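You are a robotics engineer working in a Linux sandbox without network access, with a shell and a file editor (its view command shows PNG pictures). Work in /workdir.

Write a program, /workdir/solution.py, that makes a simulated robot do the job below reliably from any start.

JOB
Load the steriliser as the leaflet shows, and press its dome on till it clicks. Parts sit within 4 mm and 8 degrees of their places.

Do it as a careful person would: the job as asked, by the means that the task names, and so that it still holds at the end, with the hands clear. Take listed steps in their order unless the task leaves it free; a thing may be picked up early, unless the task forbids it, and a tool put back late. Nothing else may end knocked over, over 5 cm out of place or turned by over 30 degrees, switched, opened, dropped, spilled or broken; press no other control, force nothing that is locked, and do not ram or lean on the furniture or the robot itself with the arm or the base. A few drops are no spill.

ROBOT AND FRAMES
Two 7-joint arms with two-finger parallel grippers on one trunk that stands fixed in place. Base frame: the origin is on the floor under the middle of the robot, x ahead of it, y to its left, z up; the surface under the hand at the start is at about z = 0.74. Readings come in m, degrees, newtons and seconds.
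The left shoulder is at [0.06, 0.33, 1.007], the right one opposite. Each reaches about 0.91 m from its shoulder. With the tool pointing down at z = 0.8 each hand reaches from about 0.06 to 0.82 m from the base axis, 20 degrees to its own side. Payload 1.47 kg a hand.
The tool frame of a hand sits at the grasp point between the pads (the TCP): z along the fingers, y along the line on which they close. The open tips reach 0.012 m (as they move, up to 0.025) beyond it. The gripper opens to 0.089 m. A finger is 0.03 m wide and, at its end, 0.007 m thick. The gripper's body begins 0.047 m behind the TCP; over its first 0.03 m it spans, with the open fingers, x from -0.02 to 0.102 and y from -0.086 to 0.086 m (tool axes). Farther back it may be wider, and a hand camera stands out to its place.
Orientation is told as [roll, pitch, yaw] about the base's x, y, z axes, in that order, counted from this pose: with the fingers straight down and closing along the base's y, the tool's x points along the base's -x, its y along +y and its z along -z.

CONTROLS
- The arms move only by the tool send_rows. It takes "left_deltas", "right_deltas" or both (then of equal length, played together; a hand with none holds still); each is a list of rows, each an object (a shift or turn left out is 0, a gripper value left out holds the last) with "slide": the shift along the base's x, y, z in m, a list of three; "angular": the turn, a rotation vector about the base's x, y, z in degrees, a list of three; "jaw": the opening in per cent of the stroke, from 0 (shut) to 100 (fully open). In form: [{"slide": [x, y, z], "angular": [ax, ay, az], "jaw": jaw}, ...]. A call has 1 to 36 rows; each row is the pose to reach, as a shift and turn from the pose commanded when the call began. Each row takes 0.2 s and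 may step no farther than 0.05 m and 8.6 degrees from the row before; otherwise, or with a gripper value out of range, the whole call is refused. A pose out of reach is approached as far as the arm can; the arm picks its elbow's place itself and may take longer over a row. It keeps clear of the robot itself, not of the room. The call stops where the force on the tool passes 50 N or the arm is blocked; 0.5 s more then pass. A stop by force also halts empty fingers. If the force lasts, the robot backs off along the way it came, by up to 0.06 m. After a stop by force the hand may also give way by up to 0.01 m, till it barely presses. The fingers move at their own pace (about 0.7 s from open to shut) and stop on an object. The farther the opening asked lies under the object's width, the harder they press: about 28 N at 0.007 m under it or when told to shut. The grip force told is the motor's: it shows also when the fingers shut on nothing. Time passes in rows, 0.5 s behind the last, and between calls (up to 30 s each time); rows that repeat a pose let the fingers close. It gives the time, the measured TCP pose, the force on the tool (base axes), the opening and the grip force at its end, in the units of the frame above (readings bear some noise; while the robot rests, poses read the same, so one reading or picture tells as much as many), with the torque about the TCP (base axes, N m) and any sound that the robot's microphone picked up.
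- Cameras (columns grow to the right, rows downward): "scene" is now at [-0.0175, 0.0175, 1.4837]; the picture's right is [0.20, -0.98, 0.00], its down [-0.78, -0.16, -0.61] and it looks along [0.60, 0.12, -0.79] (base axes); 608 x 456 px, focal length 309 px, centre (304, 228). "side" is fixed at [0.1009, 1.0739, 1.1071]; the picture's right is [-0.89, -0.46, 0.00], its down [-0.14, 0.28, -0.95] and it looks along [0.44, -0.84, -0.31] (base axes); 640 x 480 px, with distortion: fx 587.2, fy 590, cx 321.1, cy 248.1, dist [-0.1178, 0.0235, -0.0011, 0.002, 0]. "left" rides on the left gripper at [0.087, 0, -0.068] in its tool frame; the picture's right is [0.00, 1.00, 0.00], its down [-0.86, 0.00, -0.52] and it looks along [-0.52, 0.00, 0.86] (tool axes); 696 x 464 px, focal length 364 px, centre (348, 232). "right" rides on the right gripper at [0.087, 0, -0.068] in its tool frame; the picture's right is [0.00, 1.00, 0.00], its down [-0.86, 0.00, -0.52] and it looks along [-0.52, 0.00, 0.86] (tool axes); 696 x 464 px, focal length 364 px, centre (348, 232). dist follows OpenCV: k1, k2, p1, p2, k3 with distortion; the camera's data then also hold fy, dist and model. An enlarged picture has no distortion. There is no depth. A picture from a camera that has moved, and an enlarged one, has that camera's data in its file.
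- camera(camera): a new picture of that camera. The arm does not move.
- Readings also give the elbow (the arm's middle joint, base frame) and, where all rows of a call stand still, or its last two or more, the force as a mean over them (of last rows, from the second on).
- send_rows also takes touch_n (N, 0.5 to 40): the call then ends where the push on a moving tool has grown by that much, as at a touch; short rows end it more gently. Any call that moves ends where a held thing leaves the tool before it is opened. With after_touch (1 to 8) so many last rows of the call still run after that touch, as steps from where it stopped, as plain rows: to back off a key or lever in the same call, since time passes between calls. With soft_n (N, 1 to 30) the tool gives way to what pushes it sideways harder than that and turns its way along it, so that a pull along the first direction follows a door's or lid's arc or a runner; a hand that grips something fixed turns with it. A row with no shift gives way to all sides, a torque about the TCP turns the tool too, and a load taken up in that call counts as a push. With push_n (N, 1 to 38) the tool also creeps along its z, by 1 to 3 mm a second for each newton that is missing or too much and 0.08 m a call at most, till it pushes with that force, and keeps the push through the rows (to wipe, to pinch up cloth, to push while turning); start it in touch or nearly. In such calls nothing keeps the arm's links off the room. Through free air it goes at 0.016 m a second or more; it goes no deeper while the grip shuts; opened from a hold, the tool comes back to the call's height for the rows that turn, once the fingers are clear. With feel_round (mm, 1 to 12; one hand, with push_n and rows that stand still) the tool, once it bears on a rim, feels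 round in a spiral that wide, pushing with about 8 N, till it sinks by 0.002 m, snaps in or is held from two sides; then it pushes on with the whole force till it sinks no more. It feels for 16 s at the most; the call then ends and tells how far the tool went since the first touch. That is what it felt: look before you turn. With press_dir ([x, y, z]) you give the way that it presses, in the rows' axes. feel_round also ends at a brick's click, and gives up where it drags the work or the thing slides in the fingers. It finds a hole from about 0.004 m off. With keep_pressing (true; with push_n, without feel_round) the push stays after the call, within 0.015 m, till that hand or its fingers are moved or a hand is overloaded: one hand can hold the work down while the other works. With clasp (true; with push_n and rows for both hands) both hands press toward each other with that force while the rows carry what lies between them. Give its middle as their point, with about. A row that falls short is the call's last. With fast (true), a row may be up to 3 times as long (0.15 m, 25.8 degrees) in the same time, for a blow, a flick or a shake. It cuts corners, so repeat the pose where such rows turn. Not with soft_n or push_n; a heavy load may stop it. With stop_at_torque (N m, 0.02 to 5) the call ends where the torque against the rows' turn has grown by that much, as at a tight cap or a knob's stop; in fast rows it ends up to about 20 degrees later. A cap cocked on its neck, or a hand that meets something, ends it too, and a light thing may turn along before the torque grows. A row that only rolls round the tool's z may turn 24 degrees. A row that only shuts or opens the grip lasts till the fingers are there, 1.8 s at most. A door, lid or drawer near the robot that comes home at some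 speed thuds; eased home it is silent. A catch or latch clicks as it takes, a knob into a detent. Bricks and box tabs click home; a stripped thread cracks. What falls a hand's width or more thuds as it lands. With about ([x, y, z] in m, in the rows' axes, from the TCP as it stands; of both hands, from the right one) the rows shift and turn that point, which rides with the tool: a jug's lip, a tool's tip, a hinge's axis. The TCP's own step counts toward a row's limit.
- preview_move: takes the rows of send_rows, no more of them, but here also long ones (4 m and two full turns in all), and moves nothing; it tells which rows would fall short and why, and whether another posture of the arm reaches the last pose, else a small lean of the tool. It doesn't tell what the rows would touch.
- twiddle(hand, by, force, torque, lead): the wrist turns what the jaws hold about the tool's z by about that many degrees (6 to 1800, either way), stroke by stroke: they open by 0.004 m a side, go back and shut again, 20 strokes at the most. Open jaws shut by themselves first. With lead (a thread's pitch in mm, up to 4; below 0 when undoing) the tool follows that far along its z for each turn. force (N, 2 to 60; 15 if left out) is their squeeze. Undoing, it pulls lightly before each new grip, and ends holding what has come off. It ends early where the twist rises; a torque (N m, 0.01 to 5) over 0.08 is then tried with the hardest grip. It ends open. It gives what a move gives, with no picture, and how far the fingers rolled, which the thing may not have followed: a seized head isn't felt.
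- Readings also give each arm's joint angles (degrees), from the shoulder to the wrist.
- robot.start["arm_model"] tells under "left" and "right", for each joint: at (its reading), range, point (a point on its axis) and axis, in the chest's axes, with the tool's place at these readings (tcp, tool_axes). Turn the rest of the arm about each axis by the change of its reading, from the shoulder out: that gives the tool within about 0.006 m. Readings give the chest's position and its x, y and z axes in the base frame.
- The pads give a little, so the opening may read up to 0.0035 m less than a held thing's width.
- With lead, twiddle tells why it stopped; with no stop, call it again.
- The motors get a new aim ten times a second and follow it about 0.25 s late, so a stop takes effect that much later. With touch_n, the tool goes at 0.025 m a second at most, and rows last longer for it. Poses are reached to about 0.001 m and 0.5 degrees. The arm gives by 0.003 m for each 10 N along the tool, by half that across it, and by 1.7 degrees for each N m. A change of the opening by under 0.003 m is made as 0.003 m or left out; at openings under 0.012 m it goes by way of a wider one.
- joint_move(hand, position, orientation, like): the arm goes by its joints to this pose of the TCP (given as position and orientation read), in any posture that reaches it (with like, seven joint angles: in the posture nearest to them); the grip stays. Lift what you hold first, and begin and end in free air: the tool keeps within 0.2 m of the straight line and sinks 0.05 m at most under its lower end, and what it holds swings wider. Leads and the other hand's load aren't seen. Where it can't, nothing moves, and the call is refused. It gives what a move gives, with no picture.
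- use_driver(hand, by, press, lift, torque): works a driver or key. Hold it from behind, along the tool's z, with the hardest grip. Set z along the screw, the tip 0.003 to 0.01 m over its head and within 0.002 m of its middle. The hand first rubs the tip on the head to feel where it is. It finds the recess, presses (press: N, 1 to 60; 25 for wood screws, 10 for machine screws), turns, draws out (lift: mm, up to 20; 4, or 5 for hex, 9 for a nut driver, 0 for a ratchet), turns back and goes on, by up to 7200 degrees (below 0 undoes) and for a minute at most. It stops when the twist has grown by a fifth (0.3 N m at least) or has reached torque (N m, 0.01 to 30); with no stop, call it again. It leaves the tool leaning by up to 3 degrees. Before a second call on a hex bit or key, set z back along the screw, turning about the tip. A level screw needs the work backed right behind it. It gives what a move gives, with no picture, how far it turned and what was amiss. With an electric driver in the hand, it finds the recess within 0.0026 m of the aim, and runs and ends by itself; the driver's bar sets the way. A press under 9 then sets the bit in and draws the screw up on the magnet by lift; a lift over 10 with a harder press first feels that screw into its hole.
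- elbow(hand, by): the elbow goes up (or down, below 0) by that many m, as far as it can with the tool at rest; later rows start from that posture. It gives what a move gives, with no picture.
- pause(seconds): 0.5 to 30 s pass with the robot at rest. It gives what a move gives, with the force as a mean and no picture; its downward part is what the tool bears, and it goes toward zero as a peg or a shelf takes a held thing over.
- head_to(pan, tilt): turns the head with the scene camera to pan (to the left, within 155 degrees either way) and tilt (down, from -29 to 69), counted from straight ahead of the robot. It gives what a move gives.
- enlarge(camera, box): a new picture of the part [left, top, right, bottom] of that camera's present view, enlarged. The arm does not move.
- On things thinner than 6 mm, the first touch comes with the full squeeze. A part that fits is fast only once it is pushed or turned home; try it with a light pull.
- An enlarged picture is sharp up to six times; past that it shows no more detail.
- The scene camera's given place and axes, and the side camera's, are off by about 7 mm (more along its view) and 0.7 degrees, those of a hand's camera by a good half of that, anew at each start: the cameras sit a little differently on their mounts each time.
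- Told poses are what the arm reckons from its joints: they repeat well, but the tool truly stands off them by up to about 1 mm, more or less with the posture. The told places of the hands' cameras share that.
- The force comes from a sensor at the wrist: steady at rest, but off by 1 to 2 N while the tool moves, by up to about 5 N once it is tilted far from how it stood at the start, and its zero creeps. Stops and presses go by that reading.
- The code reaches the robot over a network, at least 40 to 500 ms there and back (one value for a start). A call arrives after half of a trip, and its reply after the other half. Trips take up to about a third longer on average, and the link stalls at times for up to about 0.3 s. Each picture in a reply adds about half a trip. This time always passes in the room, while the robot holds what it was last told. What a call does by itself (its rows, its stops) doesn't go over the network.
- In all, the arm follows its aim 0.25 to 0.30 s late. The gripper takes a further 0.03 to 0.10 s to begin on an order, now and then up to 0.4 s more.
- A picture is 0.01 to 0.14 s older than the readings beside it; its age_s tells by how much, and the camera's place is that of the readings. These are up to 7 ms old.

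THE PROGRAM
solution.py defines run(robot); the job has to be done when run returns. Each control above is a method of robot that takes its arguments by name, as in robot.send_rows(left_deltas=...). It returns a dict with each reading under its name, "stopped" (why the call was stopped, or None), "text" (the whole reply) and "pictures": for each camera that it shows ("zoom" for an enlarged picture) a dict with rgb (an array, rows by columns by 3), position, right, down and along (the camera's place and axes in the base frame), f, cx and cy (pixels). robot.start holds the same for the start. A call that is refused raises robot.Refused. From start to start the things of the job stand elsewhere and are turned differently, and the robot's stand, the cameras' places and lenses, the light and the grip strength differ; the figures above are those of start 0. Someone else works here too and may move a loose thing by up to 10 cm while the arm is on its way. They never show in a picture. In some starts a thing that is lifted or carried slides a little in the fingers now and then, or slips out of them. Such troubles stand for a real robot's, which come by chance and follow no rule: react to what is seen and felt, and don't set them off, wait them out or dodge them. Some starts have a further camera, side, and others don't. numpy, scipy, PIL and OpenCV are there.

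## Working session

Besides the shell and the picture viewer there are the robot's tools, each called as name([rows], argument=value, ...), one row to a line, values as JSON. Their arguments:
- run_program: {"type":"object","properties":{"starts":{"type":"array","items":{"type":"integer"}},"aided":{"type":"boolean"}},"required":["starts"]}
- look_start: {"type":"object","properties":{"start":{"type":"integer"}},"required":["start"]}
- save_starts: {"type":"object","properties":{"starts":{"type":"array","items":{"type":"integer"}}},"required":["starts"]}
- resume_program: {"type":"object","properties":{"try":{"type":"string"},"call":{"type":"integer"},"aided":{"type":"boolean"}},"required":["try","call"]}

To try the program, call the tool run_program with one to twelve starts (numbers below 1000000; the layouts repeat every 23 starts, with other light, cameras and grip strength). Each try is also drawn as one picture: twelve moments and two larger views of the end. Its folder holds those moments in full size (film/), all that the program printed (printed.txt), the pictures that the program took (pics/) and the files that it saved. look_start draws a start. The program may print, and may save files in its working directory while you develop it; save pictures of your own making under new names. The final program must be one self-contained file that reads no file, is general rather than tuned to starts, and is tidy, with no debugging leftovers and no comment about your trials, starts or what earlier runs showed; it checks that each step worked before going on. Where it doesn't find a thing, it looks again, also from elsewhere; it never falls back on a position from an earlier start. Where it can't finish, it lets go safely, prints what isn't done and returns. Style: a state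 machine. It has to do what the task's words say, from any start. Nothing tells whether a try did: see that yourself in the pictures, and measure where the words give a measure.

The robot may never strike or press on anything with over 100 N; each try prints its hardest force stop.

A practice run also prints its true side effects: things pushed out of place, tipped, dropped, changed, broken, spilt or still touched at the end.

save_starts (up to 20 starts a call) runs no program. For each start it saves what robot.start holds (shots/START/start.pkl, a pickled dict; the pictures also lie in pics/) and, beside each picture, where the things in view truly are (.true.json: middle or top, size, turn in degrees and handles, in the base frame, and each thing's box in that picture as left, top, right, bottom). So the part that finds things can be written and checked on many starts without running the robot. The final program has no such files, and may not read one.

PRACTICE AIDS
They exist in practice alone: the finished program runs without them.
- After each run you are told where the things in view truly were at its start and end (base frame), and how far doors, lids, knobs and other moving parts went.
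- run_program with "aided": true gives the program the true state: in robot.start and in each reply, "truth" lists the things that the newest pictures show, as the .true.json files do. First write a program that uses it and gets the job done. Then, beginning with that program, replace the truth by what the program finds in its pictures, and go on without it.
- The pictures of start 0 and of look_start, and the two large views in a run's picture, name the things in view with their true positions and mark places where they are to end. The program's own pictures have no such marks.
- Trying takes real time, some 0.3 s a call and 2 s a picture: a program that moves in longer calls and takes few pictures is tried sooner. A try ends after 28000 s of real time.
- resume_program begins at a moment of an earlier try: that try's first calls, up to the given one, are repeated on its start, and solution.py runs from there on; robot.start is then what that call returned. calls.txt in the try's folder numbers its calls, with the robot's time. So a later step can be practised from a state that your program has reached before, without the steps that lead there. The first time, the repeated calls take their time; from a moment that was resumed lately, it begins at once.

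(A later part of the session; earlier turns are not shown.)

run_program(starts=[116,117,118,119,120,121,122,123,124,125,126])

```text
start 116: the program ran to its end; ended at 776 s after 440 calls; force stops 0; side effects: none; picture: runs/038_start116/film.png
truly, at the start (base frame, m): steriliser base middle [0.639, 0.047, 0.761], turned -81.0 degrees; peg rack middle [0.649, 0.346, 0.779], turned 1.0 degrees; upturned bottle middle [0.545, 0.497, 0.796], turned -8.0 degrees; bottle collar middle [0.437, -0.076, 0.75], turned -161.0 degrees; latex teat middle [0.496, -0.425, 0.759], turned -51.0 degrees; upturned bottle middle [0.334, 0.292, 0.796], turned 74.0 degrees; bottle collar middle [0.362, -0.093, 0.75], turned -132.0 degrees; latex teat middle [0.503, -0.489, 0.759], turned 149.0 degrees; upturned bottle middle [0.398, 0.01, 0.796], turned -55.0 degrees; bottle collar middle [0.47, -0.279, 0.75], turned 39.0 degrees; latex teat middle [0.494, -0.157, 0.759], turned 99.0 degrees; soother middle [0.465, 0.237, 0.759], turned -40.0 degrees; soother middle [0.468, 0.357, 0.759], turned -98.0 degrees; steriliser dome middle [0.68, -0.255, 0.819], turned -104.0 degrees; draining board middle [0.425, 0.25, 0.76], turned -90.0 degrees
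truly, at the end (base frame, m): steriliser base middle [0.639, 0.047, 0.761], turned -81.0 degrees; peg rack middle [0.639, 0.048, 0.797], turned -13.0 degrees; upturned bottle middle [0.708, 0.032, 0.818], turned -43.0 degrees; bottle collar middle [0.623, -0.021, 0.772], turned -130.0 degrees; latex teat middle [0.623, -0.021, 0.801], turned 47.0 degrees; upturned bottle middle [0.571, 0.063, 0.818], turned 51.0 degrees; bottle collar middle [0.698, 0.086, 0.772], turned -85.0 degrees; latex teat middle [0.602, 0.107, 0.801], turned -125.0 degrees; upturned bottle middle [0.656, 0.115, 0.818], turned -36.0 degrees; bottle collar middle [0.602, 0.107, 0.772], turned 78.0 degrees; latex teat middle [0.699, 0.084, 0.801], turned 174.0 degrees; soother middle [0.676, -0.012, 0.788], turned 131.0 degrees; soother middle [0.579, 0.01, 0.788], turned 98.0 degrees; steriliser dome middle [0.639, 0.047, 0.849], turned -82.0 degrees; draining board middle [0.425, 0.25, 0.76], turned -90.0 degrees
grasp interrupted: the fingers did not close on the part
Done: the steriliser is loaded and its dome has clicked.

start 117: the program ran to its end; ended at 716 s after 404 calls; force stops 0; side effects: none; picture: runs/038_start117/film.png
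truly, at the start (base frame, m): steriliser base middle [0.737, 0.081, 0.761], turned -112.0 degrees; peg rack middle [0.768, 0.408, 0.779], turned -145.0 degrees; upturned bottle middle [0.493, 0.546, 0.796], turned 89.0 degrees; bottle collar middle [0.531, -0.007, 0.75], turned -154.0 degrees; latex teat middle [0.507, -0.392, 0.759], turned 122.0 degrees; upturned bottle middle [0.552, 0.439, 0.806], turned 79.0 degrees; bottle collar middle [0.535, -0.123, 0.75], turned -125.0 degrees; latex teat middle [0.462, -0.174, 0.759], turned 82.0 degrees; upturned bottle middle [0.474, 0.339, 0.796], turned 4.0 degrees; bottle collar middle [0.496, -0.283, 0.75], turned 81.0 degrees; latex teat middle [0.466, -0.093, 0.759], turned 143.0 degrees; soother middle [0.572, 0.333, 0.759], turned -79.0 degrees; soother middle [0.486, -0.018, 0.754], turned 176.0 degrees; steriliser dome middle [0.724, -0.259, 0.819], turned -160.0 degrees; draining board middle [0.525, 0.3, 0.76], turned -90.0 degrees
truly, at the end (base frame, m): steriliser base middle [0.737, 0.081, 0.761], turned -112.0 degrees; peg rack middle [0.737, 0.079, 0.797], turned -171.0 degrees; upturned bottle middle [0.749, 0.009, 0.818], turned 8.0 degrees; bottle collar middle [0.696, 0.023, 0.772], turned -140.0 degrees; latex teat middle [0.697, 0.023, 0.801], turned 152.0 degrees; upturned bottle middle [0.807, 0.09, 0.818], turned 22.0 degrees; bottle collar middle [0.727, 0.149, 0.772], turned -120.0 degrees; latex teat middle [0.795, 0.038, 0.801], turned 91.0 degrees; upturned bottle middle [0.668, 0.068, 0.818], turned -32.0 degrees; bottle collar middle [0.794, 0.038, 0.772], turned 80.0 degrees; latex teat middle [0.727, 0.149, 0.801], turned 138.0 degrees; soother middle [0.68, 0.12, 0.788],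 turned 128.0 degrees; soother middle [0.779, 0.135, 0.788], turned 47.0 degrees; steriliser dome middle [0.737, 0.081, 0.849], turned -114.0 degrees; draining board middle [0.525, 0.3, 0.76], turned -90.0 degrees
Done: the steriliser is loaded and its dome has clicked.

start 118: the program ran to its end; ended at 782 s after 434 calls; force stops 0; side effects: none; picture: runs/038_start118/film.png
truly, at the start (base frame, m): steriliser base middle [0.743, 0.059, 0.761], turned -77.0 degrees; peg rack middle [0.771, 0.343, 0.779], turned -85.0 degrees; upturned bottle middle [0.555, 0.515, 0.796], turned 83.0 degrees; bottle collar middle [0.518, 0.006, 0.75], turned -128.0 degrees; latex teat middle [0.537, -0.379, 0.759], turned 175.0 degrees; upturned bottle middle [0.461, 0.158, 0.796], turned 95.0 degrees; bottle collar middle [0.513, -0.207, 0.75], turned 12.0 degrees; latex teat middle [0.464, -0.071, 0.759], turned 53.0 degrees; upturned bottle middle [0.554, 0.293, 0.806], turned 150.0 degrees; bottle collar middle [0.524, -0.294, 0.75], turned 160.0 degrees; latex teat middle [0.548, -0.436, 0.759], turned -162.0 degrees; soother middle [0.467, 0.079, 0.763], turned -104.0 degrees; soother middle [0.525, 0.082, 0.776], turned -90.0 degrees; steriliser dome middle [0.723, -0.233, 0.819], turned -89.0 degrees; draining board middle [0.525, 0.25, 0.76], turned -90.0 degrees
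truly, at the end (base frame, m): steriliser base middle [0.743, 0.059, 0.761], turned -77.0 degrees; peg rack middle [0.744, 0.059, 0.797], turned -117.0 degrees; upturned bottle middle [0.808, 0.028, 0.818], turned 87.0 degrees; bottle collar middle [0.766, -0.007, 0.772], turned -55.0 degrees; latex teat middle [0.682, 0.091, 0.801], turned 180.0 degrees; upturned bottle middle [0.714, -0.003, 0.818], turned 62.0 degrees; bottle collar middle [0.811, 0.081, 0.772], turned 38.0 degrees; latex teat middle [0.811, 0.082, 0.801], turned 131.0 degrees; upturned bottle middle [0.777, 0.122, 0.818], turned 103.0 degrees; bottle collar middle [0.682, 0.09, 0.772], turned 124.0 degrees; latex teat middle [0.766, -0.008, 0.801], turned 174.0 degrees; soother middle [0.678, 0.038, 0.788], turned -94.0 degrees; soother middle [0.723, 0.125, 0.788], turned -81.0 degrees; steriliser dome middle [0.743, 0.059, 0.849], turned -78.0 degrees
grasp interrupted: the fingers did not close on the part
Done: the steriliser is loaded and its dome has clicked.

start 119: the program ran to its end; ended at 775 s after 420 calls; force stops 0; side effects: none; picture: runs/038_start119/film.png
truly, at the start (base frame, m): steriliser base middle [0.761, 0.191, 0.761], turned 87.0 degrees; peg rack middle [0.808, 0.545, 0.779], turned 176.0 degrees; upturned bottle middle [0.515, 0.351, 0.796], turned 87.0 degrees; bottle collar middle [0.552, 0.136, 0.75], turned -9.0 degrees; latex teat middle [0.603, -0.265, 0.759], turned 113.0 degrees; upturned bottle middle [0.652, 0.64, 0.796], turned 172.0 degrees; bottle collar middle [0.538, -0.055, 0.75], turned -72.0 degrees; latex teat middle [0.65, -0.168, 0.759], turned 99.0 degrees; upturned bottle middle [0.675, 0.386, 0.764], turned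 -84.0 degrees; bottle collar middle [0.669, -0.002, 0.75], turned -166.0 degrees; latex teat middle [0.637, -0.07, 0.759], turned 101.0 degrees; soother middle [0.552, 0.494, 0.772], turned -81.0 degrees; soother middle [0.621, 0.481, 0.759], turned -92.0 degrees; steriliser dome middle [0.871, -0.079, 0.819], turned -82.0 degrees; draining board middle [0.575, 0.4, 0.76], turned -90.0 degrees
truly, at the end (base frame, m): steriliser base middle [0.761, 0.191, 0.761], turned 87.0 degrees; peg rack middle [0.762, 0.192, 0.797], turned 148.0 degrees; upturned bottle middle [0.726, 0.133, 0.818], turned 71.0 degrees; bottle collar middle [0.695, 0.176, 0.772], turned -37.0 degrees; latex teat middle [0.694, 0.175, 0.801], turned -155.0 degrees; upturned bottle middle [0.821, 0.156, 0.818], turned 136.0 degrees; bottle collar middle [0.778, 0.124, 0.772], turned -81.0 degrees; latex teat middle [0.777, 0.124, 0.801], turned 113.0 degrees; upturned bottle middle [0.702, 0.228, 0.818], turned 137.0 degrees; bottle collar middle [0.799, 0.252, 0.772], turned 178.0 degrees; latex teat middle [0.799, 0.251, 0.801], turned 105.0 degrees; soother middle [0.83, 0.209, 0.788], turned -61.0 degrees; soother middle [0.746, 0.26, 0.788], turned 122.0 degrees; steriliser dome middle [0.761, 0.191, 0.849], turned -71.0 degrees; draining board middle [0.575, 0.4, 0.76], turned -90.0 degrees
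Done: the steriliser is loaded and its dome has clicked.

start 120: the program ran to its end; ended at 677 s after 416 calls; force stops 0; side effects: none; picture: runs/038_start120/film.png
truly, at the start (base frame, m): steriliser base middle [0.679, 0.174, 0.761], turned -96.0 degrees; peg rack middle [0.702, 0.576, 0.779], turned -83.0 degrees; upturned bottle middle [0.498, 0.527, 0.806], turned -93.0 degrees; bottle collar middle [0.501, 0.118, 0.75], turned -84.0 degrees; latex teat middle [0.453, -0.249, 0.759], turned 83.0 degrees; upturned bottle middle [0.41, 0.554, 0.796], turned 2.0 degrees; bottle collar middle [0.45, 0.05, 0.75], turned -89.0 degrees; latex teat middle [0.461, -0.159, 0.759], turned 114.0 degrees; upturned bottle middle [0.646, 0.389, 0.796], turned 26.0 degrees; bottle collar middle [0.559, -0.148, 0.75], turned -87.0 degrees; latex teat middle [0.547, -0.024, 0.759], turned 162.0 degrees; soother middle [0.482, 0.635, 0.763], turned -7.0 degrees; soother middle [0.421, 0.222, 0.763], turned -38.0 degrees; steriliser dome middle [0.741, -0.145, 0.819], turned 109.0 degrees; draining board middle [0.49, 0.367, 0.76], turned -93.0 degrees
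truly, at the end (base frame, m): steriliser base middle [0.679, 0.174, 0.761], turned -96.0 degrees; peg rack middle [0.68, 0.173, 0.797], turned -121.0 degrees; upturned bottle middle [0.716, 0.234, 0.818], turned -124.0 degrees; bottle collar middle [0.698, 0.106, 0.772], turned -111.0 degrees; latex teat middle [0.62, 0.21, 0.801], turned 88.0 degrees; upturned bottle middle [0.645, 0.113, 0.818], turned -41.0 degrees; bottle collar middle [0.621, 0.209, 0.772], turned -42.0 degrees; latex teat middle [0.697, 0.106, 0.801], turned 32.0 degrees; upturned bottle middle [0.741, 0.138, 0.818], turned -4.0 degrees; bottle collar middle [0.748, 0.19, 0.772], turned -47.0 degrees; latex teat middle [0.748, 0.189, 0.801], turned -167.0 degrees; soother middle [0.613, 0.155, 0.788], turned -63.0 degrees; soother middle [0.663, 0.241, 0.788], turned -34.0 degrees; steriliser dome middle [0.679, 0.174, 0.849], turned 122.0 degrees; draining board middle [0.49, 0.367, 0.76], turned -93.0 degrees
grasp interrupted: the fingers did not close on the part
carry interrupted: the part has left the fingers
Done: the steriliser is loaded and its dome has clicked.

start 121: the program ran to its end; ended at 776 s after 419 calls; force stops 0; side effects: none; picture: runs/038_start121/film.png
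truly, at the start (base frame, m): steriliser base middle [0.65, 0.15, 0.761], turned -90.0 degrees; peg rack middle [0.669, 0.384, 0.779], turned -179.0 degrees; upturned bottle middle [0.607, 0.54, 0.796], turned 136.0 degrees; bottle collar middle [0.5, -0.117, 0.75], turned 66.0 degrees; latex teat middle [0.421, -0.012, 0.759], turned 42.0 degrees; upturned bottle middle [0.604, 0.49, 0.765], turned 96.0 degrees; bottle collar middle [0.474, 0.074, 0.75], turned 59.0 degrees; latex teat middle [0.543, -0.201, 0.759], turned 63.0 degrees; upturned bottle middle [0.409, 0.291, 0.796], turned -5.0 degrees; bottle collar middle [0.5, -0.044, 0.75], turned 111.0 degrees; latex teat middle [0.436, -0.231, 0.759], turned 12.0 degrees; soother middle [0.4, 0.191, 0.763], turned -97.0 degrees; soother middle [0.492, 0.234, 0.772], turned 63.0 degrees; steriliser dome middle [0.733, -0.177, 0.819], turned -85.0 degrees; draining board middle [0.475, 0.35, 0.76], turned -90.0 degrees
truly, at the end (base frame, m): steriliser base middle [0.65, 0.15, 0.761], turned -90.0 degrees; peg rack middle [0.65, 0.15, 0.797], turned 158.0 degrees; upturned bottle middle [0.716, 0.124, 0.818], turned 99.0 degrees; bottle collar middle [0.678, 0.086, 0.772], turned 58.0 degrees; latex teat middle [0.678, 0.085, 0.801], turned 28.0 degrees; upturned bottle middle [0.585, 0.177, 0.818], turned 67.0 degrees; bottle collar middle [0.586, 0.124, 0.772], turned 46.0 degrees; latex teat middle [0.586, 0.123, 0.801], turned 56.0 degrees; upturned bottle middle [0.625, 0.085, 0.818], turned -25.0 degrees; bottle collar middle [0.677, 0.216, 0.772], turned 74.0 degrees; latex teat middle [0.676, 0.215, 0.801], turned 10.0 degrees; soother middle [0.715, 0.177, 0.788], turned -94.0 degrees; soother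 middle [0.624, 0.215, 0.788], turned 57.0 degrees; steriliser dome middle [0.65, 0.15, 0.849], turned -71.0 degrees; draining board middle [0.475, 0.35, 0.76], turned -90.0 degrees
Done: the steriliser is loaded and its dome has clicked.

start 122: the program ran to its end; ended at 766 s after 419 calls; force stops 0; side effects: none; picture: runs/038_start122/film.png
truly, at the start (base frame, m): steriliser base middle [0.742, 0.113, 0.761], turned -97.0 degrees; peg rack middle [0.799, 0.48, 0.779], turned 83.0 degrees; upturned bottle middle [0.525, 0.46, 0.806], turned -90.0 degrees; bottle collar middle [0.455, 0.209, 0.75], turned 81.0 degrees; latex teat middle [0.577, -0.206, 0.759], turned 62.0 degrees; upturned bottle middle [0.525, 0.378, 0.806], turned -65.0 degrees; bottle collar middle [0.502, -0.174, 0.75], turned -106.0 degrees; latex teat middle [0.612, -0.367, 0.759], turned -139.0 degrees; upturned bottle middle [0.5, 0.042, 0.796], turned -41.0 degrees; bottle collar middle [0.567, -0.053, 0.75], turned 88.0 degrees; latex teat middle [0.522, -0.298, 0.759], turned -35.0 degrees; soother middle [0.458, 0.506, 0.763], turned -16.0 degrees; soother middle [0.638, 0.287, 0.763], turned -32.0 degrees; steriliser dome middle [0.762, -0.195, 0.819], turned -180.0 degrees; draining board middle [0.525, 0.3, 0.76], turned -90.0 degrees
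truly, at the end (base frame, m): steriliser base middle [0.742, 0.112, 0.761], turned -97.0 degrees; peg rack middle [0.744, 0.112, 0.797], turned 47.0 degrees; upturned bottle middle [0.694, 0.16, 0.818], turned -113.0 degrees; bottle collar middle [0.674, 0.11, 0.772], turned 89.0 degrees; latex teat middle [0.742, 0.182, 0.801], turned 48.0 degrees; upturned bottle middle [0.697, 0.061, 0.818], turned -96.0 degrees; bottle collar middle [0.794, 0.064, 0.772], turned -94.0 degrees; latex teat middle [0.674, 0.11, 0.801], turned -131.0 degrees; upturned bottle middle [0.793, 0.163, 0.818], turned 18.0 degrees; bottle collar middle [0.743, 0.182, 0.772], turned 88.0 degrees; latex teat middle [0.794, 0.063, 0.801], turned -47.0 degrees; soother middle [0.746, 0.042, 0.788], turned 35.0 degrees; soother middle [0.814, 0.113, 0.788], turned 31.0 degrees; steriliser dome middle [0.742, 0.112, 0.849], turned 175.0 degrees; draining board middle [0.525, 0.3, 0.76], turned -90.0 degrees
grasp interrupted: the fingers did not close on the part
Done: the steriliser is loaded and its dome has clicked.

start 123: the program ran to its end; ended at 760 s after 444 calls; force stops 0; side effects: none; picture: runs/038_start123/film.png
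truly, at the start (base frame, m): steriliser base middle [0.735, 0.213, 0.761], turned -94.0 degrees; peg rack middle [0.748, 0.512, 0.779], turned -77.0 degrees; upturned bottle middle [0.501, 0.554, 0.806], turned 160.0 degrees; bottle collar middle [0.528, 0.134, 0.75], turned -111.0 degrees; latex teat middle [0.567, -0.224, 0.759], turned -3.0 degrees; upturned bottle middle [0.481, 0.285, 0.796], turned -82.0 degrees; bottle collar middle [0.504, 0.047, 0.75], turned -167.0 degrees; latex teat middle [0.599, -0.15, 0.759], turned -147.0 degrees; upturned bottle middle [0.654, 0.349, 0.764], turned 90.0 degrees; bottle collar middle [0.559, -0.056, 0.75], turned 171.0 degrees; latex teat middle [0.574, 0.025, 0.759], turned 174.0 degrees; soother middle [0.491, 0.385, 0.763], turned 99.0 degrees; soother middle [0.494, 0.218, 0.763], turned -28.0 degrees; steriliser dome middle [0.839, -0.079, 0.819], turned 176.0 degrees; draining board middle [0.536, 0.415, 0.76], turned -88.0 degrees
truly, at the end (base frame, m): steriliser base middle [0.735, 0.213, 0.761], turned -94.0 degrees; peg rack middle [0.735, 0.212, 0.797], turned -96.0 degrees; upturned bottle middle [0.805, 0.205, 0.818], turned 154.0 degrees; bottle collar middle [0.666, 0.219, 0.772], turned -54.0 degrees; latex teat middle [0.666, 0.219, 0.801], turned 51.0 degrees; upturned bottle middle [0.744, 0.281, 0.818], turned -86.0 degrees; bottle collar middle [0.78, 0.158, 0.772], turned -136.0 degrees; latex teat middle [0.789, 0.256, 0.801], turned -160.0 degrees; upturned bottle middle [0.728, 0.141, 0.818], turned 118.0 degrees; bottle collar middle [0.789, 0.255, 0.772], turned -151.0 degrees; latex teat middle [0.78, 0.157, 0.801], turned 153.0 degrees; soother middle [0.691, 0.266, 0.788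], turned 75.0 degrees; soother middle [0.681, 0.168, 0.788], turned 13.0 degrees; steriliser dome middle [0.735, 0.213, 0.849], turned -136.0 degrees; draining board middle [0.536, 0.415, 0.76], turned -88.0 degrees
Done: the steriliser is loaded and its dome has clicked.

start 124: the program ran to its end; ended at 694 s after 413 calls; force stops 0; side effects: none; picture: runs/038_start124/film.png
truly, at the start (base frame, m): steriliser base middle [0.634, 0.114, 0.761], turned -102.0 degrees; peg rack middle [0.655, 0.409, 0.779], turned -10.0 degrees; upturned bottle middle [0.478, 0.419, 0.796], turned -59.0 degrees; bottle collar middle [0.412, 0.041, 0.75], turned -26.0 degrees; latex teat middle [0.409, -0.188, 0.759], turned -127.0 degrees; upturned bottle middle [0.476, 0.498, 0.796], turned -170.0 degrees; bottle collar middle [0.466, -0.402, 0.75], turned 103.0 degrees; latex teat middle [0.455, -0.325, 0.759], turned -103.0 degrees; upturned bottle middle [0.503, 0.343, 0.765], turned -81.0 degrees; bottle collar middle [0.38, -0.081, 0.75], turned -117.0 degrees; latex teat middle [0.401, -0.405, 0.759], turned -151.0 degrees; soother middle [0.347, 0.153, 0.763], turned 69.0 degrees; soother middle [0.346, 0.359, 0.763], turned 143.0 degrees; steriliser dome middle [0.641, -0.195, 0.819], turned 19.0 degrees; draining board middle [0.389, 0.323, 0.76], turned -89.0 degrees
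truly, at the end (base frame, m): steriliser base middle [0.634, 0.114, 0.761], turned -102.0 degrees; peg rack middle [0.636, 0.113, 0.797], turned -45.0 degrees; upturned bottle middle [0.686, 0.163, 0.818], turned -93.0 degrees; bottle collar middle [0.637, 0.184, 0.772], turned -78.0 degrees; latex teat middle [0.706, 0.113, 0.801], turned -134.0 degrees; upturned bottle middle [0.687, 0.063, 0.818], turned 127.0 degrees; bottle collar middle [0.586, 0.063, 0.772], turned -153.0 degrees; latex teat middle [0.636, 0.183, 0.801], turned -95.0 degrees; upturned bottle middle [0.586, 0.163, 0.818], turned 61.0 degrees; bottle collar middle [0.706, 0.114, 0.772], turned -53.0 degrees; latex teat middle [0.586, 0.064, 0.801], turned -95.0 degrees; soother middle [0.636, 0.043, 0.788], turned 81.0 degrees; soother middle [0.566, 0.112, 0.788], turned 112.0 degrees; steriliser dome middle [0.634, 0.114, 0.849], turned 49.0 degrees; draining board middle [0.389, 0.323, 0.76], turned -89.0 degrees
Done: the steriliser is loaded and its dome has clicked.

start 125: the program ran to its end; ended at 668 s after 413 calls; force stops 0; side effects: none; picture: runs/038_start125/film.png
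truly, at the start (base frame, m): steriliser base middle [0.627, 0.095, 0.761], turned 179.0 degrees; peg rack middle [0.663, 0.395, 0.779], turned -93.0 degrees; upturned bottle middle [0.426, 0.327, 0.806], turned 150.0 degrees; bottle collar middle [0.457, -0.028, 0.75], turned 166.0 degrees; latex teat middle [0.453, -0.302, 0.759], turned 72.0 degrees; upturned bottle middle [0.48, 0.518, 0.796], turned -180.0 degrees; bottle collar middle [0.409, -0.24, 0.75], turned 174.0 degrees; latex teat middle [0.505, -0.456, 0.759], turned 142.0 degrees; upturned bottle middle [0.371, 0.166, 0.796], turned 91.0 degrees; bottle collar middle [0.42, -0.383, 0.75], turned -11.0 degrees; latex teat middle [0.476, -0.184, 0.759], turned -7.0 degrees; soother middle [0.352, 0.074, 0.763], turned -95.0 degrees; soother middle [0.424, 0.044, 0.763], turned 69.0 degrees; steriliser dome middle [0.654, -0.208, 0.819], turned 160.0 degrees; draining board middle [0.425, 0.25, 0.76], turned -90.0 degrees; leaflet middle [0.947, 0.113, 0.873], turned -93.0 degrees
truly, at the end (base frame, m): steriliser base middle [0.627, 0.095, 0.761], turned 179.0 degrees; peg rack middle [0.628, 0.096, 0.797], turned -126.0 degrees; upturned bottle middle [0.685, 0.055, 0.818], turned 136.0 degrees; bottle collar middle [0.639, 0.027, 0.772], turned 83.0 degrees; latex teat middle [0.698, 0.107, 0.801], turned 128.0 degrees; upturned bottle middle [0.671, 0.152, 0.818], turned 140.0 degrees; bottle collar middle [0.698, 0.107, 0.772], turned -131.0 degrees; latex teat middle [0.638, 0.027, 0.801], turned -151.0 degrees; upturned bottle middle [0.588, 0.04, 0.818], turned 76.0 degrees; bottle collar middle [0.572, 0.137, 0.772], turned 102.0 degrees; latex teat middle [0.572, 0.137, 0.801], turned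 130.0 degrees; soother middle [0.618, 0.165, 0.788], turned -60.0 degrees; soother middle [0.56, 0.085, 0.788], turned 98.0 degrees; steriliser dome middle [0.627, 0.095, 0.849], turned 177.0 degrees; draining board middle [0.425, 0.25, 0.76], turned -90.0 degrees
Done: the steriliser is loaded and its dome has clicked.

start 126: the program ran to its end; ended at 794 s after 447 calls; force stops 0; side effects: none; picture: runs/038_start126/film.png
truly, at the start (base frame, m): steriliser base middle [0.718, 0.216, 0.761], turned -103.0 degrees; peg rack middle [0.747, 0.517, 0.779], turned -96.0 degrees; upturned bottle middle [0.596, 0.628, 0.765], turned 124.0 degrees; bottle collar middle [0.552, 0.001, 0.75], turned -33.0 degrees; latex teat middle [0.499, -0.34, 0.759], turned 44.0 degrees; upturned bottle middle [0.584, 0.417, 0.796], turned -63.0 degrees; bottle collar middle [0.562, -0.083, 0.75], turned -76.0 degrees; latex teat middle [0.644, -0.284, 0.759], turned -31.0 degrees; upturned bottle middle [0.459, 0.332, 0.796], turned 75.0 degrees; bottle collar middle [0.557, -0.237, 0.75], turned 50.0 degrees; latex teat middle [0.478, 0.026, 0.759], turned -56.0 degrees; soother middle [0.531, 0.308, 0.772], turned -11.0 degrees; soother middle [0.451, 0.23, 0.763], turned 90.0 degrees; steriliser dome middle [0.737, -0.073, 0.819], turned 90.0 degrees; draining board middle [0.525, 0.35, 0.76], turned -90.0 degrees
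truly, at the end (base frame, m): steriliser base middle [0.718, 0.216, 0.761], turned -103.0 degrees; peg rack middle [0.718, 0.214, 0.797], turned -114.0 degrees; upturned bottle middle [0.689, 0.149, 0.818], turned -140.0 degrees; bottle collar middle [0.743, 0.149, 0.772], turned -101.0 degrees; latex teat middle [0.743, 0.149, 0.801], turned 145.0 degrees; upturned bottle middle [0.783, 0.185, 0.818], turned -115.0 degrees; bottle collar middle [0.783, 0.24, 0.772], turned -3.0 degrees; latex teat middle [0.654, 0.243, 0.801], turned -56.0 degrees; upturned bottle middle [0.747, 0.278, 0.818], turned 75.0 degrees; bottle collar middle [0.654, 0.243, 0.772], turned 76.0 degrees; latex teat middle [0.784, 0.239, 0.801], turned -44.0 degrees; soother middle [0.653, 0.189, 0.788], turned -21.0 degrees; soother middle [0.693, 0.279, 0.788], turned 97.0 degrees; steriliser dome middle [0.718, 0.216, 0.849], turned 114.0 degrees; draining board middle [0.525, 0.35, 0.76], turned -90.0 degrees
grasp interrupted: the fingers did not close on the part
Done: the steriliser is loaded and its dome has clicked.
```

View /workdir/runs/037_start109/film.png

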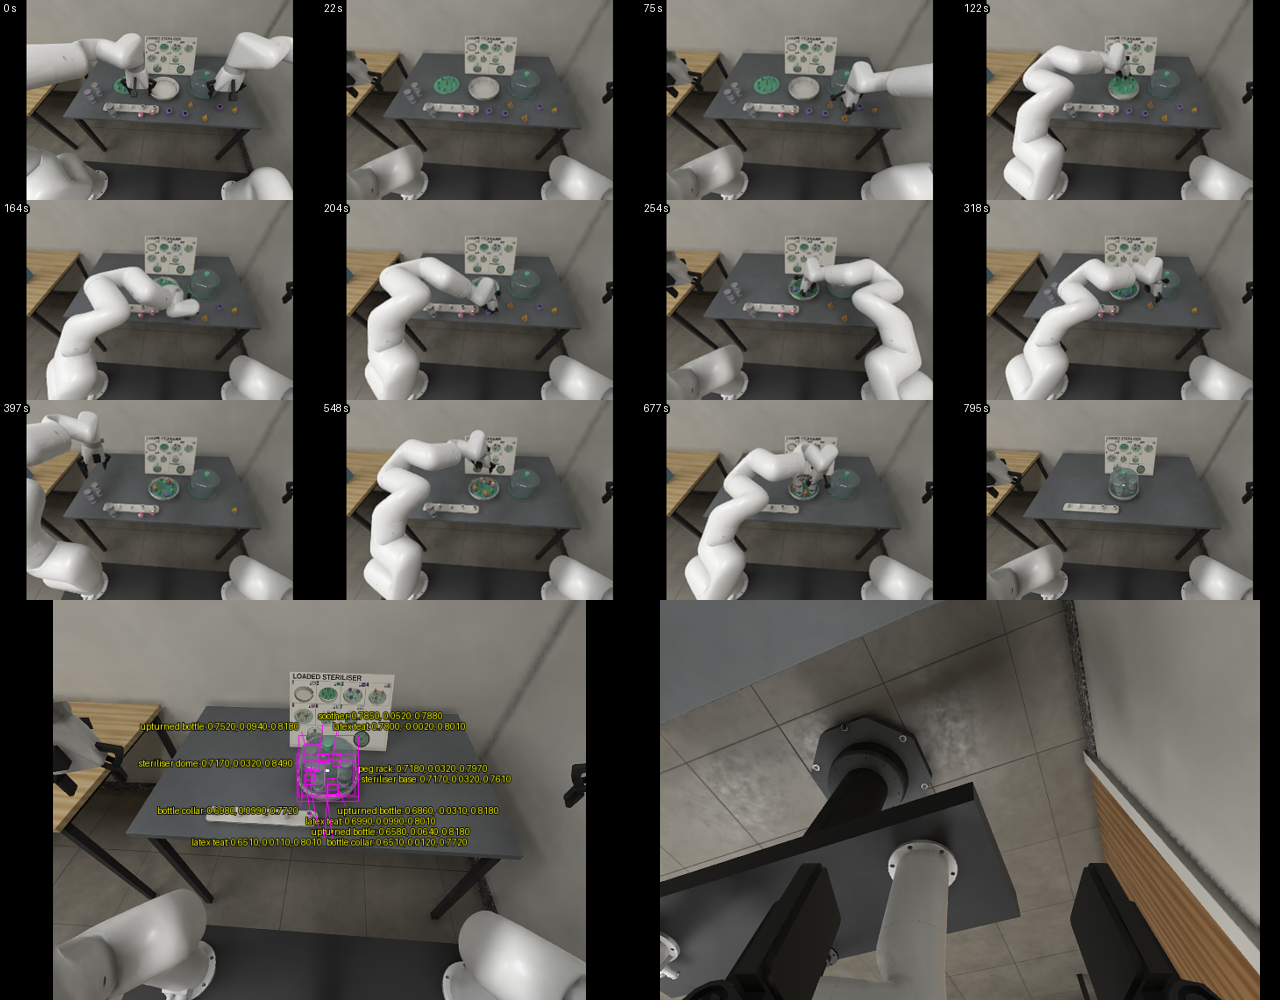

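```bash
cd /workdir && cmp solution.py tmp/clean_037.py && echo "identical to tested build" && python3 -m py_compile solution.py && echo compiles && wc -l solution.py && grep -nE "open\(|pickle|np\.load|imread|imwrite|\btruth\b" solution.py; ls -d runs/037_* runs/038_* | wc -l; for d in runs/037_* runs/038_*; do echo "$d: $(tail -n 1 $d/printed.txt)"; done
```

```text
identical to tested build
compiles
2142 solution.py
23
runs/037_start104: Done: the steriliser is loaded and its dome has clicked.
runs/037_start105: Done: the steriliser is loaded and its dome has clicked.
runs/037_start106: Done: the steriliser is loaded and its dome has clicked.
runs/037_start107: Done: the steriliser is loaded and its dome has clicked.
runs/037_start108: Done: the steriliser is loaded and its dome has clicked.
runs/037_start109: Done: the steriliser is loaded and its dome has clicked.
runs/037_start110: Done: the steriliser is loaded and its dome has clicked.
runs/037_start111: Done: the steriliser is loaded and its dome has clicked.
runs/037_start112: Done: the steriliser is loaded and its dome has clicked.
runs/037_start113: Done: the steriliser is loaded and its dome has clicked.
runs/037_start114: Done: the steriliser is loaded and its dome has clicked.
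runs/037_start115: Done: the steriliser is loaded and its dome has clicked.
runs/038_start116: Done: the steriliser is loaded and its dome has clicked.
runs/038_start117: Done: the steriliser is loaded and its dome has clicked.
runs/038_start118: Done: the steriliser is loaded and its dome has clicked.
runs/038_start119: Done: the steriliser is loaded and its dome has clicked.
runs/038_start120: Done: the steriliser is loaded and its dome has clicked.
runs/038_start121: Done: the steriliser is loaded and its dome has clicked.
runs/038_start122: Done: the steriliser is loaded and its dome has clicked.
runs/038_start123: Done: the steriliser is loaded and its dome has clicked.
runs/038_start124: Done: the steriliser is loaded and its dome has clicked.
runs/038_start125: Done: the steriliser is loaded and its dome has clicked.
runs/038_start126: Done: the steriliser is loaded and its dome has clicked.
```

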